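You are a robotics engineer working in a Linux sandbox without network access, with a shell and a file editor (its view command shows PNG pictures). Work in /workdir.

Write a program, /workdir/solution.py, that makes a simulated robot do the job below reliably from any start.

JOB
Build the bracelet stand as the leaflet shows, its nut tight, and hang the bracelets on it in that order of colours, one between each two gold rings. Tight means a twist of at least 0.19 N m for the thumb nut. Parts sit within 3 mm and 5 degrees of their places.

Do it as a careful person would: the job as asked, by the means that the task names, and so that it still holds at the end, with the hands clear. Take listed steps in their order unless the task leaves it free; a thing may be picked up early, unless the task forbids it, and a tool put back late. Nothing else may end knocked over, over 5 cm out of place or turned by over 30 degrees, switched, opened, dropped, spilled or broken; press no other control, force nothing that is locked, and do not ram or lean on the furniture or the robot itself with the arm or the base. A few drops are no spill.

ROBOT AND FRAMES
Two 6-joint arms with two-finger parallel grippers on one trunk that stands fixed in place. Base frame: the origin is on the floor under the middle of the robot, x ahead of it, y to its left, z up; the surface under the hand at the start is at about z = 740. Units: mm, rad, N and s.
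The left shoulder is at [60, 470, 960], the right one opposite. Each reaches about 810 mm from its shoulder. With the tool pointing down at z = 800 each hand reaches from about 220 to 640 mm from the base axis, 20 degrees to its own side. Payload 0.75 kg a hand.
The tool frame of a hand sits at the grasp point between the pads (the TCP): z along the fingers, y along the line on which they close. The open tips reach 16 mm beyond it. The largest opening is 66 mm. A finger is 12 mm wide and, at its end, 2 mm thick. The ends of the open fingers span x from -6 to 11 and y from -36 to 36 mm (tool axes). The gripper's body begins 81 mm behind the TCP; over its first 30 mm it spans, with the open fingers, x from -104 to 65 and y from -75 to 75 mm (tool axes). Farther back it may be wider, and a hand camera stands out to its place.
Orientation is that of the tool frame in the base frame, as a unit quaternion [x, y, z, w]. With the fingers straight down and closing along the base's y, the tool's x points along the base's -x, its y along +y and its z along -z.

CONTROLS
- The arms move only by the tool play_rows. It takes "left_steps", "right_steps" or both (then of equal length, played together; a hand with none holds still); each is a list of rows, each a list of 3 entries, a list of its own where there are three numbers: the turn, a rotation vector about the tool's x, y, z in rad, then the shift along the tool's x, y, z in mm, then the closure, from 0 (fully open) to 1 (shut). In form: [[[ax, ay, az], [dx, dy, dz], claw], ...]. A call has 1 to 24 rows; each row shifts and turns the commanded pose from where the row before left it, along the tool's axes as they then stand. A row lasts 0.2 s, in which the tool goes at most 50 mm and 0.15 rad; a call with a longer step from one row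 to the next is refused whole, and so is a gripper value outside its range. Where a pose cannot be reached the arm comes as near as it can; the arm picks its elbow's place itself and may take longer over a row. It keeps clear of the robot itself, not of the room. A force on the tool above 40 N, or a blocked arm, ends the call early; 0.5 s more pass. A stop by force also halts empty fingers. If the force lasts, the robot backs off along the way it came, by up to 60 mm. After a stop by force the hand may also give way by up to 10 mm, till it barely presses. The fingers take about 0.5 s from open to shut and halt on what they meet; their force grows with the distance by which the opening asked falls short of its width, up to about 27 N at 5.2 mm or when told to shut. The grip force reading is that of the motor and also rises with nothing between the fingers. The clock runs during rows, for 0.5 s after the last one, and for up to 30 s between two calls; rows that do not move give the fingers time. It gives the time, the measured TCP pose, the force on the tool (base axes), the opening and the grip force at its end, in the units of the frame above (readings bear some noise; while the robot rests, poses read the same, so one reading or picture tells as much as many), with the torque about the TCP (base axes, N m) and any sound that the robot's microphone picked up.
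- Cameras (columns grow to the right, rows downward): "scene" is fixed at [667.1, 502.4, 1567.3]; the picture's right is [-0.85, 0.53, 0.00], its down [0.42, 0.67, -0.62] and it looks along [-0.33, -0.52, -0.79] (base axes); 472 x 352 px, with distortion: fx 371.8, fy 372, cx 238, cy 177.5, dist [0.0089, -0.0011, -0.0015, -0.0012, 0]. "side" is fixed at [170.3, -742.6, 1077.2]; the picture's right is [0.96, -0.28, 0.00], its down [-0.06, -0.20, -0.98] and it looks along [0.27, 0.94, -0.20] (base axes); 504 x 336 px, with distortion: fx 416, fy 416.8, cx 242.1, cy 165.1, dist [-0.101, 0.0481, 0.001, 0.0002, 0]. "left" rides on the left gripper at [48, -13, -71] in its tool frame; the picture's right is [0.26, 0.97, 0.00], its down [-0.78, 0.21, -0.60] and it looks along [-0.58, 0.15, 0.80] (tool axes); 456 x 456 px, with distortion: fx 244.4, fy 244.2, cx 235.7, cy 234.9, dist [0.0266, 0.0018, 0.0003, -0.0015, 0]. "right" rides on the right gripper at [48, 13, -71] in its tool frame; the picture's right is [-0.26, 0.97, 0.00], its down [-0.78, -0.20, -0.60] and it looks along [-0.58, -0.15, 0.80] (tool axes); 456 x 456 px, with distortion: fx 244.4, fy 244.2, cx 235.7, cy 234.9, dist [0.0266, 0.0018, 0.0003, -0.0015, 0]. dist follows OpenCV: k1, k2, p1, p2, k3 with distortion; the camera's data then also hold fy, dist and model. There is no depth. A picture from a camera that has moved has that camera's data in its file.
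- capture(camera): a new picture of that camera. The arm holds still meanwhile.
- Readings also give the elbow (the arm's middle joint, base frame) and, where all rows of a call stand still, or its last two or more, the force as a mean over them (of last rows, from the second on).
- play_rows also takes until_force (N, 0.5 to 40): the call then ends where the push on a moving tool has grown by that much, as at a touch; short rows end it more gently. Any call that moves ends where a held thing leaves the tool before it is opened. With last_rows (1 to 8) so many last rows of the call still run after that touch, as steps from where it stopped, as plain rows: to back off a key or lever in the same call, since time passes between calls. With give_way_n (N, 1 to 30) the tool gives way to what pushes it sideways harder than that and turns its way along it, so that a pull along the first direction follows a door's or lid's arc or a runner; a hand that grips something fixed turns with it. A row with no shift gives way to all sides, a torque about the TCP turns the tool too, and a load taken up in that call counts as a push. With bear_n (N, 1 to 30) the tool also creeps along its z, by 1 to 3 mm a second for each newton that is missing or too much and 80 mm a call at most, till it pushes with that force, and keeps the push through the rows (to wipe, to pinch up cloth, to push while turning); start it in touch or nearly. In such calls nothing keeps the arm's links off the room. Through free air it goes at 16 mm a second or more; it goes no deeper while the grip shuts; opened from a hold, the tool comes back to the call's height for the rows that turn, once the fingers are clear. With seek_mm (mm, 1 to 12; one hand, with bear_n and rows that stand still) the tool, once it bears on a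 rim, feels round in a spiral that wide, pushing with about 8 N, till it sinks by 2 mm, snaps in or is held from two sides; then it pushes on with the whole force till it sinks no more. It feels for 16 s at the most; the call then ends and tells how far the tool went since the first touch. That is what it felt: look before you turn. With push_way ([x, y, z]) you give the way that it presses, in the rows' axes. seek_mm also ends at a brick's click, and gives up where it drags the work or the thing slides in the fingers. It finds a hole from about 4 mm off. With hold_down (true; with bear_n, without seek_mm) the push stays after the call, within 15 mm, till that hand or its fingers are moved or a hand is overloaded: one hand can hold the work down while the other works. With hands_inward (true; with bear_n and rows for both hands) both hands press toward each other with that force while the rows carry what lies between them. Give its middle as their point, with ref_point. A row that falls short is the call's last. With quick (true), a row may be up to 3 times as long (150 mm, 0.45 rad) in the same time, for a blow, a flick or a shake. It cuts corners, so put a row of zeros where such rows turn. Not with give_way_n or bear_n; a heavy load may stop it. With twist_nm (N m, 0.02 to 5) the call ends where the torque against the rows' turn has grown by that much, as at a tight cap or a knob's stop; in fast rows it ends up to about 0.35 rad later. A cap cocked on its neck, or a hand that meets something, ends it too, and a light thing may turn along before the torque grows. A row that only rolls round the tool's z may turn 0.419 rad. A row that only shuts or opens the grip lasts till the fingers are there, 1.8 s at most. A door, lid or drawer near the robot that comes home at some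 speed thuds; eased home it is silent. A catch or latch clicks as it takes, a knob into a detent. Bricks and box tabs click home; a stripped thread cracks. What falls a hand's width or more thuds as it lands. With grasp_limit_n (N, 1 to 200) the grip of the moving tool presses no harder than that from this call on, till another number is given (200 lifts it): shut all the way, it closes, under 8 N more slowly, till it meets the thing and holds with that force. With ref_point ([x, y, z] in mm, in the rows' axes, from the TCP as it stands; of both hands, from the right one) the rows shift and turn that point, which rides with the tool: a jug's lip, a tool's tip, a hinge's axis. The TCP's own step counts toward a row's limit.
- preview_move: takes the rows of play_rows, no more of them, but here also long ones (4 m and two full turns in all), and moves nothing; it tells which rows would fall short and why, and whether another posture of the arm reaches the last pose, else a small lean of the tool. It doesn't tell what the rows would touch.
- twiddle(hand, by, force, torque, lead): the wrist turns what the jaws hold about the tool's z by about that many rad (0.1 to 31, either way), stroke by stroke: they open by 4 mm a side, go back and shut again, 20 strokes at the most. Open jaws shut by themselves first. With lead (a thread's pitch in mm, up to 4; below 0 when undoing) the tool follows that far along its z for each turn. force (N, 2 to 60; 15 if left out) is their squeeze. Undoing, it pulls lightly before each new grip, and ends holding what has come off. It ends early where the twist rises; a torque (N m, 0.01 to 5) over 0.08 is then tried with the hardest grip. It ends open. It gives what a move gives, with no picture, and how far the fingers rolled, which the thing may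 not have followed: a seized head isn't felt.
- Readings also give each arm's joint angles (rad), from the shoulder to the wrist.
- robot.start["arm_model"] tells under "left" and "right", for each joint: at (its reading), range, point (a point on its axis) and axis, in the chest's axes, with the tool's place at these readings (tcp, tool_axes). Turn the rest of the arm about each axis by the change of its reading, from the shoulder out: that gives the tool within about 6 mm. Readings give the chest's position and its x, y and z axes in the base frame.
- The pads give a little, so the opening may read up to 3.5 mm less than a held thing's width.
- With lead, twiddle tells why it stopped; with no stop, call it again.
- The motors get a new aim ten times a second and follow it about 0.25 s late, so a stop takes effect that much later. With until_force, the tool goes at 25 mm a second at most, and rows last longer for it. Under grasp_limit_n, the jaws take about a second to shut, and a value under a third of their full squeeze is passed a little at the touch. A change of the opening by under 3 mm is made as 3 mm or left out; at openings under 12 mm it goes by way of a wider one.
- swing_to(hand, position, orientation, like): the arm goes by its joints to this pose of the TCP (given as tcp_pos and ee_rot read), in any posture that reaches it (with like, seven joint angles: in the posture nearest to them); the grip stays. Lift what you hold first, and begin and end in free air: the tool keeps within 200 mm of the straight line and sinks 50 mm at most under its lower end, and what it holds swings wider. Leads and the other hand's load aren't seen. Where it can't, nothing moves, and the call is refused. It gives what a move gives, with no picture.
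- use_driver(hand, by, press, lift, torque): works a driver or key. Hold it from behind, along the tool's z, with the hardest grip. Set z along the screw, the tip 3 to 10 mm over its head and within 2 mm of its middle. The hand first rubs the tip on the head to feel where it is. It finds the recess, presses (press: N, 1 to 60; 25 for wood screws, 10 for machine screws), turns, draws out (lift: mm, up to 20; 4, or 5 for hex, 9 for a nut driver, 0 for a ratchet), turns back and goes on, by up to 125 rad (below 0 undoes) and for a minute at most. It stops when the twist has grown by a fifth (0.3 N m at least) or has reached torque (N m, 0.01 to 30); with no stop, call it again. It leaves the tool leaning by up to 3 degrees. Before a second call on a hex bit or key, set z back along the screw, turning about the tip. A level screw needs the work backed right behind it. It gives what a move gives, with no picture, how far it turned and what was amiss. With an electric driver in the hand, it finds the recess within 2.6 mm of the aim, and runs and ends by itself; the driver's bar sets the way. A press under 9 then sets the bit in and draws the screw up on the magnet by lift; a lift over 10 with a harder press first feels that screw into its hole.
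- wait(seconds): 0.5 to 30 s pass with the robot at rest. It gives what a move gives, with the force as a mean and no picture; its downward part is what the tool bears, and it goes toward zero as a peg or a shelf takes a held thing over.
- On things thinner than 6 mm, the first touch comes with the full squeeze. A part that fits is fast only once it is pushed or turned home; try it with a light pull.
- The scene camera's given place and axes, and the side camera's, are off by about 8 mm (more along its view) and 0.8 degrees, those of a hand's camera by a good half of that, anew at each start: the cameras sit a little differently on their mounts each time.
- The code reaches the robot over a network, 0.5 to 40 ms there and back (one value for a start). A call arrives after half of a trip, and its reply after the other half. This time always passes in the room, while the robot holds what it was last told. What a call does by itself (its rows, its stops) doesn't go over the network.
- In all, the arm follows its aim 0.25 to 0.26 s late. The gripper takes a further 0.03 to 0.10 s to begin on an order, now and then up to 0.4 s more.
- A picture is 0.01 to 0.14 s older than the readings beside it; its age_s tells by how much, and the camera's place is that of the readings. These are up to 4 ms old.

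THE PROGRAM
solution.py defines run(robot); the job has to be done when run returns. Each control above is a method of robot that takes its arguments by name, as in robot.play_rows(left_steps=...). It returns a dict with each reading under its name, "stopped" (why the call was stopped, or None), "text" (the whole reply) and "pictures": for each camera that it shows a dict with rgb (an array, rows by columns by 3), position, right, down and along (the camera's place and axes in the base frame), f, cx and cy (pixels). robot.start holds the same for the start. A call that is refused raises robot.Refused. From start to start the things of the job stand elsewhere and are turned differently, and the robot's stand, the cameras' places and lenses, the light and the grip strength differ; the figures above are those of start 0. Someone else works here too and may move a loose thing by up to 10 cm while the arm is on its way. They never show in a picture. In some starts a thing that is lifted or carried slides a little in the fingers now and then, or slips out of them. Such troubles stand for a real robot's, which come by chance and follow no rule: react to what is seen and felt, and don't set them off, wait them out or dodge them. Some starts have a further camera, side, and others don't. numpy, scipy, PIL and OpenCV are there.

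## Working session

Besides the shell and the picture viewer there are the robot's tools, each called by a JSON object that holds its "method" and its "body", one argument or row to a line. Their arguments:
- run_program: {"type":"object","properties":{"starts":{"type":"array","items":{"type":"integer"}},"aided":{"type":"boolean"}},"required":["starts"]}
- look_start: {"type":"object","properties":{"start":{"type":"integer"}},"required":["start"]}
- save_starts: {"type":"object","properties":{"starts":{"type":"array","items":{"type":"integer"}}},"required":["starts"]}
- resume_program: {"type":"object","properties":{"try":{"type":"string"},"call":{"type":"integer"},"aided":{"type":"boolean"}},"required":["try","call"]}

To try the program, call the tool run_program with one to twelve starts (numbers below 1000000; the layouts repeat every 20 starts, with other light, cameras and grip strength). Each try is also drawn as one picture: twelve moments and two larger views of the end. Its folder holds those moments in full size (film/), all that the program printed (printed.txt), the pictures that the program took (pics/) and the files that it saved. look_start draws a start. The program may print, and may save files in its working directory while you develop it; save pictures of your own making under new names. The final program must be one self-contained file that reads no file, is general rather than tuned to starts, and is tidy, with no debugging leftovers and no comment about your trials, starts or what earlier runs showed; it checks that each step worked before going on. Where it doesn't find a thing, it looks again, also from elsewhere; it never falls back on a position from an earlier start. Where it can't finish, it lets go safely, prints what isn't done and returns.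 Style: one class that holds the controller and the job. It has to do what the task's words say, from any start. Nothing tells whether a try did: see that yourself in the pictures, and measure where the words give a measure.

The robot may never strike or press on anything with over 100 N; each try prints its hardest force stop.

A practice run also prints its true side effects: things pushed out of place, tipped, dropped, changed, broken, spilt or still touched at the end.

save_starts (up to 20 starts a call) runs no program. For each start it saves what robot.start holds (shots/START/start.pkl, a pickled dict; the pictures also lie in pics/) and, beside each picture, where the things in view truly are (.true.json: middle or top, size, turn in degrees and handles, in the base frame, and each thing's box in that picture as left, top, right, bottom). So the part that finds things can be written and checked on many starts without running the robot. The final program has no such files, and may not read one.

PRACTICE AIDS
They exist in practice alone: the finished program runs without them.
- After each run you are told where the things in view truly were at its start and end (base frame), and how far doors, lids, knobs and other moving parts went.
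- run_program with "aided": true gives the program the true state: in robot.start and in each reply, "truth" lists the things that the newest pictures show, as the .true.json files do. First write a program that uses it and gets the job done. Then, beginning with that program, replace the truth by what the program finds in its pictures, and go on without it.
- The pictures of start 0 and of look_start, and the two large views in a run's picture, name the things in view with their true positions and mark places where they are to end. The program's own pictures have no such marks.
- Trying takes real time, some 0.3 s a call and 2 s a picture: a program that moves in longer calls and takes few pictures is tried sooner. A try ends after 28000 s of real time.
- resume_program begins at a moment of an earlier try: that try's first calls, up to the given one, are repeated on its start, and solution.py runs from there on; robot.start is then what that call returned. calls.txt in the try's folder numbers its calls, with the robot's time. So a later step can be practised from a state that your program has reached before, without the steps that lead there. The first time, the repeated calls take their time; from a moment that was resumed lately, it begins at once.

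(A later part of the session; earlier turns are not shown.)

{"method": "run_program", "body": {
  "starts": [88,89,90,91,92,94,96,97,98,101,106,107]
}}

```text
start 88: the program ran to its end; ended at 1245 s after 697 calls; force stops 0; side effects: none; picture: runs/058_start88/film.png
truly, at the start (base frame, mm): square post middle [538.0, -175.0, 846.0], turned -90.0 degrees; square sleeve middle [576.0, 343.0, 754.0], turned 151.0 degrees; velvet bar middle [330.0, 35.0, 780.0], turned -90.0 degrees; bead bracelet middle [427.0, 230.0, 792.0], turned -174.0 degrees; bead bracelet middle [427.0, -210.0, 792.0], turned -174.0 degrees; bead bracelet middle [427.0, -110.0, 792.0], turned -174.0 degrees; bead bracelet middle [427.0, 280.0, 792.0], turned -174.0 degrees; bead bracelet middle [427.0, 180.0, 792.0], turned -174.0 degrees; bead bracelet middle [427.0, -160.0, 792.0], turned -174.0 degrees; thumb nut middle [535.0, 260.0, 760.0], turned 90.0 degrees; bracelet board middle [435.0, 35.0, 761.0], turned -90.0 degrees; marble foot middle [495.0, 35.0, 765.0], turned -90.0 degrees; bracelet stand leaflet middle [731.0, 43.0, 873.0], turned -95.0 degrees
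truly, at the end (base frame, mm): square post middle [495.0, 35.0, 850.0], turned -90.0 degrees; square sleeve middle [495.0, 35.0, 786.0], turned -1.0 degrees; velvet bar middle [495.0, 35.0, 913.0], turned -90.0 degrees; bead bracelet middle [495.0, 140.0, 905.0], turned 0.0 degrees; bead bracelet middle [495.0, 107.0, 905.0], turned -178.0 degrees; bead bracelet middle [495.0, 74.0, 905.0], turned -179.0 degrees; bead bracelet middle [495.0, -6.0, 905.0], turned 179.0 degrees; bead bracelet middle [495.0, -36.0, 905.0], turned 179.0 degrees; bead bracelet middle [495.0, -69.0, 905.0], turned -2.0 degrees; thumb nut middle [495.0, 35.0, 941.0], turned 147.0 degrees

start 89: the program ran to its end; ended at 1445 s after 829 calls; force stops 0; side effects: none; picture: runs/058_start89/film.png
truly, at the start (base frame, mm): square post middle [588.0, -175.0, 846.0], turned -90.0 degrees; square sleeve middle [463.0, 138.0, 760.0], turned 78.0 degrees; velvet bar middle [380.0, 35.0, 780.0], turned -90.0 degrees; bead bracelet middle [477.0, 230.0, 792.0], turned -175.0 degrees; bead bracelet middle [477.0, -210.0, 792.0], turned -175.0 degrees; bead bracelet middle [477.0, -110.0, 792.0], turned -175.0 degrees; bead bracelet middle [477.0, 280.0, 792.0], turned -175.0 degrees; bead bracelet middle [477.0, 180.0, 792.0], turned -175.0 degrees; bead bracelet middle [477.0, -160.0, 792.0], turned -175.0 degrees; thumb nut middle [572.0, 267.0, 760.0], turned -85.0 degrees; bracelet board middle [485.0, 35.0, 761.0], turned -90.0 degrees; marble foot middle [545.0, 35.0, 765.0], turned -90.0 degrees
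truly, at the end (base frame, mm): square post middle [545.0, 35.0, 850.0], turned -1.0 degrees; square sleeve middle [545.0, 35.0, 786.0], turned 88.0 degrees; velvet bar middle [545.0, 35.0, 913.0], turned -91.0 degrees; bead bracelet middle [546.0, 139.0, 905.0], turned -1.0 degrees; bead bracelet middle [545.0, 106.0, 905.0], turned -180.0 degrees; bead bracelet middle [546.0, 75.0, 905.0], turned 180.0 degrees; bead bracelet middle [545.0, -3.0, 905.0], turned 179.0 degrees; bead bracelet middle [544.0, -37.0, 905.0], turned 178.0 degrees; bead bracelet middle [543.0, -68.0, 905.0], turned -2.0 degrees; thumb nut middle [545.0, 35.0, 941.0], turned -38.0 degrees

start 90: the program ran to its end; ended at 1322 s after 741 calls; force stops 0; side effects: none; picture: runs/058_start90/film.png
truly, at the start (base frame, mm): square post middle [538.0, -175.0, 846.0], turned -90.0 degrees; square sleeve middle [523.0, -130.0, 760.0], turned -167.0 degrees; velvet bar middle [330.0, 35.0, 780.0], turned -90.0 degrees; bead bracelet middle [427.0, 230.0, 792.0], turned -90.0 degrees; bead bracelet middle [427.0, -210.0, 792.0], turned -91.0 degrees; bead bracelet middle [427.0, -110.0, 792.0], turned -91.0 degrees; bead bracelet middle [427.0, 280.0, 792.0], turned -90.0 degrees; bead bracelet middle [427.0, 180.0, 792.0], turned -90.0 degrees; bead bracelet middle [427.0, -160.0, 792.0], turned -91.0 degrees; thumb nut middle [543.0, 244.0, 760.0], turned 48.0 degrees; bracelet board middle [435.0, 35.0, 761.0], turned -90.0 degrees; marble foot middle [495.0, 35.0, 765.0], turned -90.0 degrees; bracelet stand leaflet middle [732.0, 46.0, 873.0], turned -99.0 degrees; polish bottle middle [545.0, -610.0, 781.0], turned -90.0 degrees
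truly, at the end (base frame, mm): square post middle [495.0, 35.0, 850.0], turned -91.0 degrees; square sleeve middle [495.0, 35.0, 786.0], turned 179.0 degrees; velvet bar middle [495.0, 35.0, 913.0], turned -91.0 degrees; bead bracelet middle [496.0, 139.0, 905.0], turned 0.0 degrees; bead bracelet middle [496.0, 107.0, 905.0], turned -180.0 degrees; bead bracelet middle [496.0, 74.0, 905.0], turned -180.0 degrees; bead bracelet middle [495.0, -4.0, 905.0], turned 179.0 degrees; bead bracelet middle [494.0, -35.0, 905.0], turned 179.0 degrees; bead bracelet middle [493.0, -68.0, 905.0], turned -2.0 degrees; thumb nut middle [495.0, 35.0, 941.0], turned 88.0 degrees; oil vial middle [445.0, -645.0, 774.0], turned -90.0 degrees

start 91: the program ran to its end; ended at 1932 s after 1121 calls; force stops 6, the hardest at 50 N; side effects: none; picture: runs/058_start91/film.png
truly, at the start (base frame, mm): square post middle [538.0, -175.0, 846.0], turned -90.0 degrees; square sleeve middle [427.0, 324.0, 760.0], turned -13.0 degrees; velvet bar middle [330.0, 35.0, 780.0], turned -90.0 degrees; bead bracelet middle [427.0, 230.0, 792.0], turned -171.0 degrees; bead bracelet middle [427.0, -210.0, 792.0], turned -171.0 degrees; bead bracelet middle [427.0, -110.0, 792.0], turned -171.0 degrees; bead bracelet middle [427.0, 280.0, 792.0], turned -171.0 degrees; bead bracelet middle [427.0, 180.0, 792.0], turned -171.0 degrees; bead bracelet middle [427.0, -160.0, 792.0], turned -171.0 degrees; thumb nut middle [546.0, 260.0, 760.0], turned -81.0 degrees; bracelet board middle [435.0, 35.0, 761.0], turned -90.0 degrees; marble foot middle [495.0, 35.0, 765.0], turned -90.0 degrees; bracelet stand leaflet middle [732.0, 117.0, 873.0], turned -84.0 degrees
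truly, at the end (base frame, mm): square post middle [490.0, 38.0, 850.0], turned -94.0 degrees; square sleeve middle [490.0, 38.0, 786.0], turned 86.0 degrees; velvet bar middle [490.0, 39.0, 913.0], turned -95.0 degrees; bead bracelet middle [500.0, 142.0, 905.0], turned -4.0 degrees; bead bracelet middle [497.0, 109.0, 905.0], turned 175.0 degrees; bead bracelet middle [494.0, 77.0, 905.0], turned 175.0 degrees; bead bracelet middle [487.0, 1.0, 905.0], turned 174.0 degrees; bead bracelet middle [484.0, -33.0, 905.0], turned 174.0 degrees; bead bracelet middle [481.0, -65.0, 905.0], turned -7.0 degrees; thumb nut middle [490.0, 38.0, 941.0], turned -102.0 degrees
Mishap: stopped in row 7 (left hand): the force on the tool passed its limit at 42 N (the readings are from after the stop); the commanded pose is now the measured one.
Mishap: stopped in row 7 (left hand): the force on the tool passed its limit at 50 N (the readings are from after the stop); the commanded pose is now the measured one.
Mishap: stopped in row 8 (left hand): the force on the tool passed its limit at 40 N (the readings are from after the stop); the commanded pose is now the measured one.
Mishap: stopped in row 6 (left hand): the force on the tool passed its limit at 41 N (the readings are from after the stop); the commanded pose is now the measured one.
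Mishap: stopped in row 8 (left hand): the force on the tool passed its limit at 40 N (the readings are from after the stop); the commanded pose is now the measured one.
Mishap: stopped in row 5 (left hand): the force on the tool passed its limit at 40 N (the readings are from after the stop); the commanded pose is now the measured one.
Not done: the fingers slip on the nut before its twist reads 0.19 N m.

start 92: the program ran to its end; ended at 440 s after 234 calls; force stops 0; side effects: none; picture: runs/058_start92/film.png
truly, at the start (base frame, mm): square post middle [538.0, -175.0, 846.0], turned -90.0 degrees; square sleeve middle [304.0, 223.0, 760.0], turned -95.0 degrees; velvet bar middle [330.0, 35.0, 780.0], turned -90.0 degrees; bead bracelet middle [427.0, 230.0, 792.0], turned -171.0 degrees; bead bracelet middle [427.0, -210.0, 792.0], turned -171.0 degrees; bead bracelet middle [427.0, -110.0, 792.0], turned -171.0 degrees; bead bracelet middle [427.0, 280.0, 792.0], turned -171.0 degrees; bead bracelet middle [427.0, 180.0, 792.0], turned -171.0 degrees; bead bracelet middle [427.0, -160.0, 792.0], turned -171.0 degrees; thumb nut middle [520.0, 263.0, 760.0], turned 146.0 degrees; bracelet board middle [435.0, 35.0, 761.0], turned -90.0 degrees; marble foot middle [495.0, 35.0, 765.0], turned -90.0 degrees; bracelet stand leaflet middle [731.0, 85.0, 873.0], turned -98.0 degrees
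truly, at the end (base frame, mm): square post middle [495.0, 35.0, 850.0], turned -89.0 degrees; square sleeve middle [495.0, 35.0, 786.0], turned 2.0 degrees; velvet bar middle [495.0, 35.0, 913.0], turned -89.0 degrees; bead bracelet middle [427.0, 231.0, 792.0], turned -90.0 degrees; bead bracelet middle [427.0, -209.0, 792.0], turned -90.0 degrees; bead bracelet middle [427.0, -109.0, 792.0], turned -90.0 degrees; bead bracelet middle [427.0, 281.0, 792.0], turned -90.0 degrees; bead bracelet middle [427.0, 181.0, 792.0], turned -90.0 degrees; bead bracelet middle [427.0, -159.0, 792.0], turned -90.0 degrees; thumb nut middle [627.0, 144.0, 753.0], turned -147.0 degrees
Mishap: the nut has slipped out of the fingers.
Mishap: the nut lies where no hand can take it.
Mishap: the nut lies where no hand can take it.
Mishap: the nut lies where no hand can take it.
Mishap: the nut lies where no hand can take it.
Mishap: the nut lies where no hand can take it.
Mishap: the nut lies where no hand can take it.
Mishap: the nut lies where no hand can take it.
Stopped: the nut lies where no hand can take it. Not done: screwing the nut tight, hanging the green bracelet, hanging the yellow bracelet, hanging the blue bracelet, hanging the orange bracelet, hanging the purple bracelet, hanging the red bracelet, looking the stand over.

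start 94: the program ran to its end; ended at 1371 s after 810 calls; force stops 0; side effects: none; picture: runs/058_start94/film.png
truly, at the start (base frame, mm): square post middle [538.0, -175.0, 846.0], turned -90.0 degrees; square sleeve middle [583.0, 50.0, 757.0], turned -139.0 degrees; velvet bar middle [330.0, 35.0, 780.0], turned -90.0 degrees; bead bracelet middle [427.0, 230.0, 792.0], turned -177.0 degrees; bead bracelet middle [427.0, -210.0, 792.0], turned -177.0 degrees; bead bracelet middle [427.0, -110.0, 792.0], turned -177.0 degrees; bead bracelet middle [427.0, 280.0, 792.0], turned -177.0 degrees; bead bracelet middle [427.0, 180.0, 792.0], turned -177.0 degrees; bead bracelet middle [427.0, -160.0, 792.0], turned -177.0 degrees; thumb nut middle [535.0, 260.0, 760.0], turned 90.0 degrees; bracelet board middle [435.0, 35.0, 761.0], turned -90.0 degrees; marble foot middle [495.0, 35.0, 765.0], turned -90.0 degrees
truly, at the end (base frame, mm): square post middle [495.0, 35.0, 850.0], turned -90.0 degrees; square sleeve middle [495.0, 35.0, 786.0], turned 180.0 degrees; velvet bar middle [495.0, 36.0, 913.0], turned -90.0 degrees; bead bracelet middle [496.0, 140.0, 905.0], turned 1.0 degrees; bead bracelet middle [495.0, 106.0, 905.0], turned -179.0 degrees; bead bracelet middle [495.0, 73.0, 905.0], turned -179.0 degrees; bead bracelet middle [495.0, -3.0, 905.0], turned 180.0 degrees; bead bracelet middle [494.0, -35.0, 905.0], turned 180.0 degrees; bead bracelet middle [494.0, -68.0, 905.0], turned 0.0 degrees; thumb nut middle [495.0, 35.0, 941.0], turned 136.0 degrees

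start 96: the program ran to its end; ended at 1410 s after 806 calls; force stops 0; side effects: none; picture: runs/058_start96/film.png
truly, at the start (base frame, mm): square post middle [638.0, -175.0, 846.0], turned -90.0 degrees; square sleeve middle [371.0, 32.0, 748.0], turned 61.0 degrees; velvet bar middle [430.0, 35.0, 780.0], turned -90.0 degrees; bead bracelet middle [527.0, 230.0, 792.0], turned -178.0 degrees; bead bracelet middle [527.0, -210.0, 792.0], turned -178.0 degrees; bead bracelet middle [527.0, -110.0, 792.0], turned -178.0 degrees; bead bracelet middle [527.0, 280.0, 792.0], turned -178.0 degrees; bead bracelet middle [527.0, 180.0, 792.0], turned -178.0 degrees; bead bracelet middle [527.0, -160.0, 792.0], turned -178.0 degrees; thumb nut middle [635.0, 260.0, 760.0], turned 90.0 degrees; bracelet board middle [535.0, 35.0, 761.0], turned -90.0 degrees; marble foot middle [595.0, 35.0, 765.0], turned -90.0 degrees
truly, at the end (base frame, mm): square post middle [592.0, 35.0, 850.0], turned -93.0 degrees; square sleeve middle [592.0, 35.0, 786.0], turned 87.0 degrees; velvet bar middle [592.0, 35.0, 913.0], turned -93.0 degrees; bead bracelet middle [598.0, 139.0, 905.0], turned -2.0 degrees; bead bracelet middle [595.0, 106.0, 905.0], turned 178.0 degrees; bead bracelet middle [594.0, 74.0, 905.0], turned 178.0 degrees; bead bracelet middle [590.0, -3.0, 905.0], turned 178.0 degrees; bead bracelet middle [588.0, -36.0, 905.0], turned 176.0 degrees; bead bracelet middle [587.0, -69.0, 905.0], turned -4.0 degrees; thumb nut middle [592.0, 35.0, 941.0], turned 147.0 degrees

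start 97: the program ran to its end; ended at 1298 s after 766 calls; force stops 0; side effects: none; picture: runs/058_start97/film.png
truly, at the start (base frame, mm): square post middle [538.0, -175.0, 846.0], turned -90.0 degrees; square sleeve middle [477.0, 345.0, 748.0], turned 176.0 degrees; velvet bar middle [330.0, 35.0, 780.0], turned -90.0 degrees; bead bracelet middle [427.0, 230.0, 792.0], turned -177.0 degrees; bead bracelet middle [427.0, -210.0, 792.0], turned -177.0 degrees; bead bracelet middle [427.0, -110.0, 792.0], turned -177.0 degrees; bead bracelet middle [427.0, 280.0, 792.0], turned -177.0 degrees; bead bracelet middle [427.0, 180.0, 792.0], turned -177.0 degrees; bead bracelet middle [427.0, -160.0, 792.0], turned -177.0 degrees; thumb nut middle [554.0, 276.0, 760.0], turned 72.0 degrees; bracelet board middle [435.0, 35.0, 761.0], turned -90.0 degrees; marble foot middle [495.0, 35.0, 765.0], turned -90.0 degrees
truly, at the end (base frame, mm): square post middle [495.0, 35.0, 850.0], turned -92.0 degrees; square sleeve middle [495.0, 35.0, 786.0], turned -91.0 degrees; velvet bar middle [495.0, 35.0, 913.0], turned -89.0 degrees; bead bracelet middle [493.0, 137.0, 905.0], turned 1.0 degrees; bead bracelet middle [494.0, 107.0, 905.0], turned -179.0 degrees; bead bracelet middle [496.0, 74.0, 905.0], turned -179.0 degrees; bead bracelet middle [495.0, -4.0, 905.0], turned 180.0 degrees; bead bracelet middle [495.0, -36.0, 905.0], turned -180.0 degrees; bead bracelet middle [496.0, -70.0, 905.0], turned -1.0 degrees; thumb nut middle [495.0, 35.0, 941.0], turned 107.0 degrees; oil vial middle [445.0, -645.0, 774.0], turned -90.0 degrees

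start 98: the program ran to its end; ended at 1241 s after 700 calls; force stops 0; side effects: none; picture: runs/058_start98/film.png
truly, at the start (base frame, mm): square post middle [538.0, -125.0, 846.0], turned -90.0 degrees; square sleeve middle [533.0, 256.0, 760.0], turned -105.0 degrees; velvet bar middle [330.0, 85.0, 780.0], turned -90.0 degrees; bead bracelet middle [427.0, 280.0, 792.0], turned -174.0 degrees; bead bracelet middle [427.0, -160.0, 792.0], turned -174.0 degrees; bead bracelet middle [427.0, -60.0, 792.0], turned -174.0 degrees; bead bracelet middle [427.0, 330.0, 792.0], turned -174.0 degrees; bead bracelet middle [427.0, 230.0, 792.0], turned -174.0 degrees; bead bracelet middle [427.0, -110.0, 792.0], turned -174.0 degrees; thumb nut middle [535.0, 310.0, 760.0], turned 90.0 degrees; bracelet board middle [435.0, 85.0, 761.0], turned -90.0 degrees; marble foot middle [495.0, 85.0, 765.0], turned -90.0 degrees
truly, at the end (base frame, mm): square post middle [495.0, 85.0, 850.0], turned -90.0 degrees; square sleeve middle [495.0, 85.0, 786.0], turned -91.0 degrees; velvet bar middle [495.0, 85.0, 913.0], turned -90.0 degrees; bead bracelet middle [497.0, 188.0, 905.0], turned 1.0 degrees; bead bracelet middle [496.0, 157.0, 905.0], turned -179.0 degrees; bead bracelet middle [496.0, 124.0, 905.0], turned 0.0 degrees; bead bracelet middle [496.0, 47.0, 905.0], turned 1.0 degrees; bead bracelet middle [495.0, 15.0, 905.0], turned -1.0 degrees; bead bracelet middle [495.0, -18.0, 905.0], turned -1.0 degrees; thumb nut middle [495.0, 85.0, 941.0], turned 125.0 degrees; bracelet board middle [435.0, 85.0, 761.0], turned -90.0 degrees; marble foot middle [495.0, 85.0, 765.0], turned -90.0 degrees; polish bottle middle [545.0, -560.0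, 781.0], turned -90.0 degrees

start 101: the program ran to its end; ended at 1107 s after 478 calls; force stops 0; side effects: none; picture: runs/058_start101/film.png
truly, at the start (base frame, mm): square post middle [638.0, -175.0, 846.0], turned -90.0 degrees; square sleeve middle [370.0, 42.0, 748.0], turned 132.0 degrees; velvet bar middle [430.0, 35.0, 780.0], turned -90.0 degrees; bead bracelet middle [527.0, 230.0, 792.0], turned -178.0 degrees; bead bracelet middle [527.0, -210.0, 792.0], turned -178.0 degrees; bead bracelet middle [527.0, -110.0, 792.0], turned -178.0 degrees; bead bracelet middle [527.0, 280.0, 792.0], turned -178.0 degrees; bead bracelet middle [527.0, 180.0, 792.0], turned -178.0 degrees; bead bracelet middle [527.0, -160.0, 792.0], turned -178.0 degrees; thumb nut middle [631.0, 245.0, 760.0], turned -30.0 degrees; bracelet board middle [535.0, 35.0, 761.0], turned -90.0 degrees; marble foot middle [595.0, 35.0, 765.0], turned -90.0 degrees
truly, at the end (base frame, mm): square post middle [440.0, -36.0, 781.0], turned 5.0 degrees; square sleeve middle [573.0, 39.0, 794.0], turned 170.0 degrees; velvet bar middle [434.0, 29.0, 783.0], turned 6.0 degrees; bead bracelet middle [527.0, 231.0, 792.0], turned -90.0 degrees; bead bracelet middle [527.0, -209.0, 792.0], turned -90.0 degrees; bead bracelet middle [527.0, -109.0, 792.0], turned -90.0 degrees; bead bracelet middle [527.0, 281.0, 792.0], turned -90.0 degrees; bead bracelet middle [527.0, 181.0, 792.0], turned -90.0 degrees; bead bracelet middle [527.0, -159.0, 792.0], turned -90.0 degrees; thumb nut middle [432.0, 60.0, 784.0], turned 180.0 degrees
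Mishap: the sleeve is not where it should be.
Mishap: a place is out of reach.
Mishap: a place is out of reach.
Mishap: a place is out of reach.
Mishap: the nut cannot be handed over.
Mishap: the nut is not where it should be.
Mishap: the nut is not where it should be.
Mishap: the nut is not where it should be.
Mishap: stopped in row 2 (left hand): the held thing left the tool; the commanded pose is now the measured one.
Mishap: the fingers missed the nut.
Stopped: the fingers missed the nut. Not done: screwing the nut tight, hanging the green bracelet, hanging the yellow bracelet, hanging the blue bracelet, hanging the orange bracelet, hanging the purple bracelet, hanging the red bracelet, looking the stand over.

start 106: the program ran to its end; ended at 1246 s after 715 calls; force stops 0; side effects: none; picture: runs/058_start106/film.png
truly, at the start (base frame, mm): square post middle [538.0, -125.0, 846.0], turned -90.0 degrees; square sleeve middle [586.0, -31.0, 755.0], turned -93.0 degrees; velvet bar middle [330.0, 85.0, 780.0], turned -90.0 degrees; bead bracelet middle [427.0, 280.0, 792.0], turned 179.0 degrees; bead bracelet middle [427.0, -160.0, 792.0], turned 179.0 degrees; bead bracelet middle [427.0, -60.0, 792.0], turned 179.0 degrees; bead bracelet middle [427.0, 330.0, 792.0], turned 179.0 degrees; bead bracelet middle [427.0, 230.0, 792.0], turned 179.0 degrees; bead bracelet middle [427.0, -110.0, 792.0], turned 179.0 degrees; thumb nut middle [535.0, 310.0, 760.0], turned 90.0 degrees; bracelet board middle [435.0, 85.0, 761.0], turned -90.0 degrees; marble foot middle [495.0, 85.0, 765.0], turned -90.0 degrees; bracelet stand leaflet middle [719.0, 97.0, 873.0], turned -90.0 degrees
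truly, at the end (base frame, mm): square post middle [495.0, 85.0, 850.0], turned -91.0 degrees; square sleeve middle [495.0, 85.0, 786.0], turned -1.0 degrees; velvet bar middle [495.0, 85.0, 913.0], turned -90.0 degrees; bead bracelet middle [496.0, 188.0, 905.0], turned 0.0 degrees; bead bracelet middle [497.0, 156.0, 905.0], turned 180.0 degrees; bead bracelet middle [496.0, 123.0, 905.0], turned -1.0 degrees; bead bracelet middle [496.0, 46.0, 905.0], turned -1.0 degrees; bead bracelet middle [494.0, 14.0, 905.0], turned 0.0 degrees; bead bracelet middle [494.0, -17.0, 905.0], turned 0.0 degrees; thumb nut middle [495.0, 85.0, 941.0], turned 127.0 degrees; oil vial middle [445.0, -595.0, 774.0], turned -90.0 degrees; bracelet board middle [435.0, 85.0, 761.0], turned -90.0 degrees; marble foot middle [495.0, 85.0, 765.0], turned -90.0 degrees; polish bottle middle [545.0, -560.0, 781.0], turned -90.0 degrees

start 107: the program ran to its end; ended at 1327 s after 761 calls; force stops 0; side effects: none; picture: runs/058_start107/film.png
truly, at the start (base frame, mm): square post middle [588.0, -125.0, 846.0], turned -90.0 degrees; square sleeve middle [634.0, 311.0, 756.0], turned -90.0 degrees; velvet bar middle [380.0, 85.0, 780.0], turned -90.0 degrees; bead bracelet middle [477.0, 280.0, 792.0], turned -173.0 degrees; bead bracelet middle [477.0, -160.0, 792.0], turned -173.0 degrees; bead bracelet middle [477.0, -60.0, 792.0], turned -173.0 degrees; bead bracelet middle [477.0, 330.0, 792.0], turned -173.0 degrees; bead bracelet middle [477.0, 230.0, 792.0], turned -173.0 degrees; bead bracelet middle [477.0, -110.0, 792.0], turned -173.0 degrees; thumb nut middle [578.0, 330.0, 760.0], turned 36.0 degrees; bracelet board middle [485.0, 85.0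, 761.0], turned -90.0 degrees; marble foot middle [545.0, 85.0, 765.0], turned -90.0 degrees; bracelet stand leaflet middle [774.0, 140.0, 873.0], turned -91.0 degrees
truly, at the end (base frame, mm): square post middle [545.0, 85.0, 850.0], turned -90.0 degrees; square sleeve middle [545.0, 85.0, 786.0], turned -91.0 degrees; velvet bar middle [545.0, 85.0, 913.0], turned -90.0 degrees; bead bracelet middle [545.0, 189.0, 905.0], turned 1.0 degrees; bead bracelet middle [544.0, 157.0, 905.0], turned -179.0 degrees; bead bracelet middle [545.0, 124.0, 905.0], turned 1.0 degrees; bead bracelet middle [544.0, 46.0, 905.0], turned -180.0 degrees; bead bracelet middle [545.0, 14.0, 905.0], turned 179.0 degrees; bead bracelet middle [544.0, -18.0, 905.0], turned -2.0 degrees; thumb nut middle [545.0, 85.0, 941.0], turned 72.0 degrees; oil vial middle [495.0, -595.0, 774.0], turned -90.0 degrees; bracelet board middle [485.0, 85.0, 761.0], turned -90.0 degrees
```

```bash
cd /workdir && ls runs | tail -30 && du -sh runs && wc -l src/* && ls dev
```

```text
054_start71
054_start72
054_start74
054_start76
054_start77
056_start65
057_start73
057_start75
057_start78
057_start79
057_start80
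057_start81
057_start82
057_start83
057_start84
057_start85
057_start86
057_start87
058_start101
058_start106
058_start107
058_start88
058_start89
058_start90
058_start91
058_start92
058_start94
058_start96
058_start97
058_start98
1.6G	runs
   518 src/a_geometry.py
   295 src/b_pictures.py
   561 src/c_core.py
   254 src/d_find.py
   231 src/e_hands.py
   368 src/f_job.py
  2227 total
at3.pkl
b.sh
carry.py
core.py
debug.py
drops.py
dry.py
dsum.py
e1.py
e2.py
e3.py
e4.py
ed.py
f1.py
f2.py
f3.py
final.py
fit0.py
g1.py
g2.py
g3.py
g4.py
gl.py
gs.py
hunt.py
kin.py
lg.sh
mont.py
oor.py
pm.py
prep.py
pv.py
rounds.py
t1.py
t10.py
t11.py
t12.py
t13.py
t14.py
t15.py
t16.py
t17.py
t18.py
t19.py
t2.py
t3.py
t4.py
t5.py
t6.py
t7.py
t8.py
t9.py
vis0.py
x2.py
x_all.py
x_br.py
x_cap.py
x_clumsy.py
x_drop.py
x_full.py
x_go.py
x_nut.py
x_post.py
x_prev.py
x_r.py
x_res.py
x_sl.py
x_sv.py
x_tq.py
xlib.py
zones.py
zoom.py
```

```bash
cd /workdir && cat src/f_job.py
```

```text
    # ------------------------------------------------------------ the steps

    def insert(self, hand, name, tool, mouth):
        """Feels a held part into its mate with light, circling touches. At the mouth they meet."""
        def above(height, aside=(0, 0)):
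            return tool(pose((*aside, height)) @ mouth)

        for attempt in range(10):
            for _ in range(4):
                self.move(hand, above(8), step=4, free=not self.touching[hand])
                self.watch(name)
                self.move(hand, above(3.5), step=3)
                self.watch(name)
                if norm(self.offset(name, mouth)[:2]) < 1.3:
                    break
            self.say('HOVER', name, self.P(name, ONTO[name]))
            aside = self.random.normal(size=2) * 0.1 * attempt
            spiral = [above(2.5 - 0.4 * k, aside + 0.12 * k * turn(0, 0, 0.9 * k)[0, :2])
                      for k in range(17)]
            self.trace(hand, spiral + [above(-5, aside)], free=False)
            self.watch(name)
            self.say('PECK', name, self.P(name, ONTO[name]))
            if self.offset(name, mouth)[2] < -2.2:
                return
        raise RuntimeError(f'the {name} does not go in')

    def observe(self, hand, name, tools):
        """Has the free hand watch from the side where a part meets its mate, clear of the poses
        through which the working hand will go."""
        _, target, widest, dip, distance = MOUTHS[name]
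        heading = SIDE[hand] * np.clip(90 + SIDE[hand] * yaw_of(tools[0], 2), 20, widest)
        if not self.view(OTHER[hand], apply(self.where(ONTO[name]), target), heading, dip, distance,
                         but=(name, 'post', 'bar'), others=tools):
            self.park(OTHER[hand])
            self.say('NO OBSERVER')
        self.say('OBSERVER', self.where(OTHER[hand])[:3, 3], self.where(OTHER[hand])[:3, 2] * 10)

    def bring(self, name):
        """Fetches a part and starts it onto its mate, while the free hand watches from the side.

        Gives the hand, and the function for the tool's poses."""
        hand, tool = self.fetch(name)
        course, mouth = COURSES[name], MOUTHS[name][0]
        started = self.progress(name)
        if not started:
            self.travel(hand, tool(course[0]))
            self.look(hand, name, slack=3)
        self.observe(hand, name, [tool(at) for at in course[mouth:] + course[:mouth]])
        self.watch(name, slack=3)
        if not started:
            for at in course[1:mouth]:
                self.move(hand, tool(at), step=5)
                self.watch(name)
            self.insert(hand, name, tool, course[mouth])
        return hand, tool

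    def lower(self, name):
        """Takes a part down its course to its seat, and lets it go there."""
        hand, tool = self.bring(name)
        seat = COURSES[name][-1]
        for at in COURSES[name][self.progress(name):-1]:
            self.move(hand, tool(at), step=5, free=False)
            self.watch(name)
        for push in (1, 2, 3, 3):
            self.move(hand, tool(raised(seat, -push)), step=4, free=False)
            self.watch(name)
            self.say('SEAT', name, self.P(name, ONTO[name]))
            if self.offset(name, seat)[2] < 2:
                break
        self.release(hand, name, ONTO[name])
        self.watch(name)
        self.withdraw(hand)
        self.watch(name)
        self.say('LEFT', name, self.P(name, ONTO[name]))

    def seated(self, name):
        return self.parent[name] not in HANDS and norm(self.offset(name, COURSES[name][-1])) < 3.5

    def mount(self, name):
        """Puts the post into the foot, or the sleeve or the bar onto the post."""
        if not self.seated(name):
            self.lower(name)
        if not self.seated(name):
            raise lost(name)
        self.settle(name)

    def settle(self, name):
        """From now on a part is known to be in its seat, but for the play of the joints."""
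        rest = COURSES[name][-1]
        self.add(name, rest, POST_PLAY if name == 'post' else spread(0.4, 1), ONTO[name])
        if name == 'post':
            self.seats = {'post': (rest, POST_PLAY)}
        if name == 'bar':
            lever = adjoint(inverse(rest))
            self.seats = {'bar': (self.seats['post'][0] @ rest, lever @ POST_PLAY @ lever.T),
                          'post': (inverse(rest), spread((0.5, 0.5, 0.1), (0.1, 0.1, 2)))}
            self.attach('sleeve', 'foot')
            self.add('bar', *self.seats['bar'], 'foot')
            self.add('post', *self.seats['post'], 'bar')

    def start_nut(self, name):
        """Sets the nut on its stud and gives it a first turn."""
        hand, tool = self.bring(name)
        tools = [tool(pose((0, 0, 32.5)) @ spun(-70 * share)) for share in self.eased(9)]
        self.trace(hand, tools, free=False)
        self.watch(name)
        self.release(hand, name, 'bar')
        self.withdraw(hand)
        self.watch(name)
        self.say('LEFT', name, self.P(name, ONTO[name]))
        if not self.progress(name):
            raise lost(name)

    def nut_tool(self, yaw, pitch):
        """The tool pose with the fingertips a little past the middle of the nut on its stud."""
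        return pose(self.where('nut')[:3, 3]) @ pinching((0, 0, 4), yaw, pitch) @ pose((0, 0, 5.5))

    def attend_nut(self):
        """Puts the hand that can turn farthest round the nut, and has the other watch.

        Gives that hand, the first and the last yaw of its clockwise stroke, and its pitch."""
        strokes = []
        for hand, pitch in product(HANDS, (50, 56, 62)):
            solids, first = self.obstacles(hand, but=('nut', 'post'), postures=()), None
            for yaw in range(130, -131, -5):
                tools = [self.nut_tool(yaw + 5, pitch), self.nut_tool(yaw, pitch)]
                if self.merit(hand, tools, 44, solids) < 3:
                    first = None
                else:
                    first = yaw + 5 if first is None else first
                    strokes.append((hand, first, yaw, pitch))
        if not strokes:
            raise RuntimeError('no hand can get at the nut')
        hand, first, last, pitch = max(strokes, key=lambda s: min(s[1] - s[2], 115) - s[3] / 2)
        self.say('STROKE', hand, first, last, pitch)
        tools = [self.nut_tool(first + (last - first) * share, pitch)
                 for share in (0.5, 0, 0.25, 0.75, 1)]
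        self.observe(hand, 'nut', tools)
        self.set_opening(hand, 44)
        self.travel(hand, behind(tools[0], 40))
        for distance in (20, 0):
            self.watch('nut')
            self.move(hand, behind(self.nut_tool((first + last) / 2, pitch), distance), step=6)
        return hand, first, last, pitch

    def swing(self, hand, yaw, pitch, step=7.5, **options):
        """Turns a hand about the nut, by up to step degrees to a row."""
        along = self.where(hand)[:3, 2]
        now = np.array([np.arctan2(along[1], along[0]), np.arccos(-along[2])]) / DEG
        way = (yaw, pitch) - now
        tools = [self.nut_tool(*now + way * share) for share in self.eased(norm(way) / step)]
        self.trace(hand, tools, **options)

    def grip_nut(self, hand, yaw, pitch):
        """Swings the open fingers round the nut to a yaw, and shuts them."""
        height = max(self.value['nut'][2, 3] - 0.2, NUT_SEAT)
        self.add('nut', pose((0, 0, height)), spread((0.6, 0.6, 0.3), 1), 'bar')
        self.swing(hand, yaw, pitch)
        self.look(OTHER[hand], 'nut', slack=0.5)
        self.close_in(hand, 'nut', lambda: self.nut_tool(yaw, pitch))
        self.set_opening(hand, 0)
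        if self.width(hand) < 15:
            raise lost('nut')

    def let_nut_go(self, hand):
        self.set_opening(hand, 44)
        self.shake_up(hand)

    def stroke(self, hand, first, last, pitch):
        """Grips the nut, turns it and lets it go. Tells whether it withstood a tight twist."""
        self.grip_nut(hand, first, pitch)
        try:
            self.swing(hand, last, pitch, (first - last) / 15, free=False, twist_nm=TIGHT)
        except RuntimeError as stop:
            if 'torque grew' not in str(stop) and 'left the tool' not in str(stop):
                raise
        reached = 'torque grew' in str(self.reading['stopped'])
        self.let_nut_go(hand)
        return reached

    def tighten(self, name):
        """Runs the nut down in long strokes, then turns it in short, slow ones till it has twice
        withstood the twist that is asked for, or the fingers can do no more."""
        if self.parent[name] in HANDS or not self.progress(name):
            self.start_nut(name)
        self.attach(name, 'bar')
        hand, first, last, pitch = self.attend_nut()
        middle, slow, withstood = (first + last) / 2, 0, 0
        for _ in range(3000 // (first - last) + 18):
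            down = self.value[name][2, 3] < NUT_SEAT + 0.6
            yaws = np.clip((first, last), middle - 30, middle + 30) if down else (first, last)
            reached = self.stroke(hand, *yaws, pitch)
            withstood += reached and self.value[name][2, 3] < NUT_SEAT + 1
            slow += down
            self.say('stroke', reached, slow, self.P(name, 'bar')[2], self.P('bar', 'foot')[5], self.P('foot', 'board')[5], self.T())
            if withstood == 2 or slow == 18:
                break
        else:
            raise RuntimeError('the nut does not go down')
        if not withstood:
            print(f'Not done: the fingers slip on the nut before its twist reads {TIGHT} N m.')
        self.straighten(hand, middle, pitch)

    def askew(self):
        """How far the stand leans or is twisted within the play of its joints, as the share of the
        tolerance that this takes up at the outer bays."""
        bays = [(0, y, 0) for y in BAYS.values()]
        shifts = apply(self.value['bar'], bays) - apply(self.seats['bar'][0], bays)
        return norm(shifts, axis=1).max() / TOLERANCE[0]

    def straighten(self, hand, yaw, pitch):
        """Sets the stand upright and square by its nut, round which the open fingers are."""
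        for _ in range(3):
            self.watch('nut')
            self.say('ASKEW', round(self.askew(), 2), self.P('bar', 'foot'), self.T())
            if self.askew() < 0.6:
                break
            self.grip_nut(hand, yaw, pitch)
            for _ in range(3):
                self.watch('nut')
                if self.askew() > 0.35:
                    upright = self.where('foot') @ self.seats['bar'][0]
                    self.move(hand, upright @ self.relative(hand, 'bar')[0], step=2, free=False)
            self.let_nut_go(hand)
        self.withdraw(hand)

    def misplaced(self, name):
        """How far a bracelet is off the middle of its bay, or off square, in tolerances."""
        skew = np.arccos(min(abs(self.relative(name, 'bar')[0][1, 1]), 1)) / DEG
        return max(np.divide((norm(self.offset(name, COURSES[name][-1])), skew), TOLERANCE))

    def thread(self, name):
        """Leads a bracelet along the bar to its bay, and lets it down there."""
        hand, tool = self.fetch(name)
        course = COURSES[name]
        started = self.progress(name)
        if not started:
            self.travel(hand, tool(course[0]))
        low = raised(course[-1], 1.5)
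        for at in course[max(started, 1):-1] + [low]:
            self.look(hand, name, slack=2)
            self.move(hand, tool(at), step=5)
        self.close_in(hand, name, lambda: tool(low), within=1)
        self.release(hand, name, 'bar')
        self.withdraw(hand)
        seen = self.look(hand, name, slack=3)[name]
        self.say('HUNG', name, seen, self.offset(name, course[-1]), self.skew(name), self.P('bar', 'foot')[5], self.T(name))
        if not seen:
            raise lost(name)
        if norm(self.offset(name, course[-1])) > 8:
            raise RuntimeError(f'the {name} bracelet does not hang in its bay')

    def hang(self, name):
        """Hangs a bracelet in its bay, and takes it again if it is not in the middle of it."""
        for _ in range(3):
            self.thread(name)
            if self.misplaced(name) < 0.75:
                return

    def faults(self):
        """Looks the finished stand over from both sides. Gives the parts that are out of place."""
        target = apply(self.where('bar'), corners(10, 110, 30))
        for hand in HANDS:
            self.view(hand, target, -45 * SIDE[hand], 25, 260, but=self.shapes)
        looks = [self.look(hand, *BAYS, slack=2) for hand in HANDS]
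        for name in BAYS:
            if all(found[name] is False for found in looks):
                raise lost(name)
        self.say('CHECK', self.P('bar', 'foot'), [(self.offset(name, COURSES[name][-1]).round(1).tolist(), self.skew(name)) for name in BAYS])
        errors = {**{name: self.misplaced(name) for name in BAYS}, 'bar': self.askew()}
        return [name for name, error in errors.items() if error > 0.9]

    def check(self, _):
        """Puts right what has shifted on the finished stand."""
        faults = self.faults()
        for _ in range(2):
            for name in faults:
                if name in BAYS:
                    self.thread(name)
                else:
                    hand, first, last, pitch = self.attend_nut()
                    self.straighten(hand, (first + last) / 2, pitch)
            faults = faults and self.faults()
        if faults:
            print(f'Not done: these are not quite in their places: {", ".join(faults)}.')

    # ------------------------------------------------------------ seeing it through

    def clear_off(self):
        """Opens the empty hands, draws them back from whatever is near, and parks them."""
        empty = [hand for hand in HANDS if not self.held(hand)]
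        for hand in empty:
            self.set_opening(hand, max(self.opening[hand], self.width(hand) + 20))
            if self.room(hand, self.joints(hand), self.obstacles(hand)) < 15:
                with suppress(RuntimeError):
                    self.withdraw(hand)
        for hand in empty:
            with suppress(RuntimeError):
                self.park(hand)

    def recover(self, missing):
        """Takes stock after a mishap: of what the hands hold, and of the missing thing, if any.

        A part that gives trouble again while on its mate is let go there, to be taken afresh."""
        self.clear_off()
        for hand in HANDS:
            for name in self.held(hand):
                self.look(hand, name, slack=3)
                self.refit(name)
                if len(self.troubles) > 1 and self.progress(name):
                    self.let_go()
                    missing = name
        if missing in ('board', 'foot'):
            self.find_base(missing, self.value[missing])
        elif missing and self.parent[missing] not in HANDS:
            self.search(missing)

    def persist(self, step, name):
        """Tries a step till it has worked, with a new look at things after each mishap."""
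        self.troubles = []
        while len(self.troubles) < 8:
            try:
                if self.troubles:
                    self.recover(getattr(self.troubles[-1], 'missing', None))
                for part in self.done + [name]:
                    if part in COURSES and part not in self.shapes:
                        self.search(part)
                step(name)
                return
            except Exception as trouble:
                print(f'Mishap: {trouble}.')
                self.troubles.append(trouble)
                self.say('TROUBLE', name, trouble, [f.name + ':' + str(f.lineno) for f in traceback.extract_tb(trouble.__traceback__)][1:])
                self.mark(f'trouble_{name}{len(self.troubles)}')
        raise RuntimeError(self.troubles[-1])

    def let_go(self):
        """Empties the hands without dropping anything, and takes them clear."""
        for hand in HANDS:
            for name in self.held(hand):
                with suppress(RuntimeError):
                    if self.progress(name):
                        self.release(hand, name, ONTO[name])
                    else:
                        self.clear_off()
                        self.put_down(name)
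        with suppress(RuntimeError):
            self.clear_off()

    def work(self):
        """Does the job in the leaflet's order."""
        steps = [(self.survey, 'board', 'finding the parts'),
                 (self.mount, 'post', 'putting the post into the foot'),
                 (self.mount, 'sleeve', 'sliding the sleeve down the post'),
                 (self.mount, 'bar', 'setting the bar on the post'),
                 (self.tighten, 'nut', 'screwing the nut tight'),
                 *[(self.hang, name, f'hanging the {name} bracelet') for name in BAYS],
                 (self.check, 'foot', 'looking the stand over')]
        try:
            for step, name, _ in steps[len(self.done):]:
                self.persist(step, name)
                self.done.append(name)
                self.mark(name)
        except RuntimeError as trouble:
            left = ', '.join(words for _, _, words in steps[len(self.done):])
            print(f'Stopped: {trouble}. Not done: {left}.')
        self.let_go()
```

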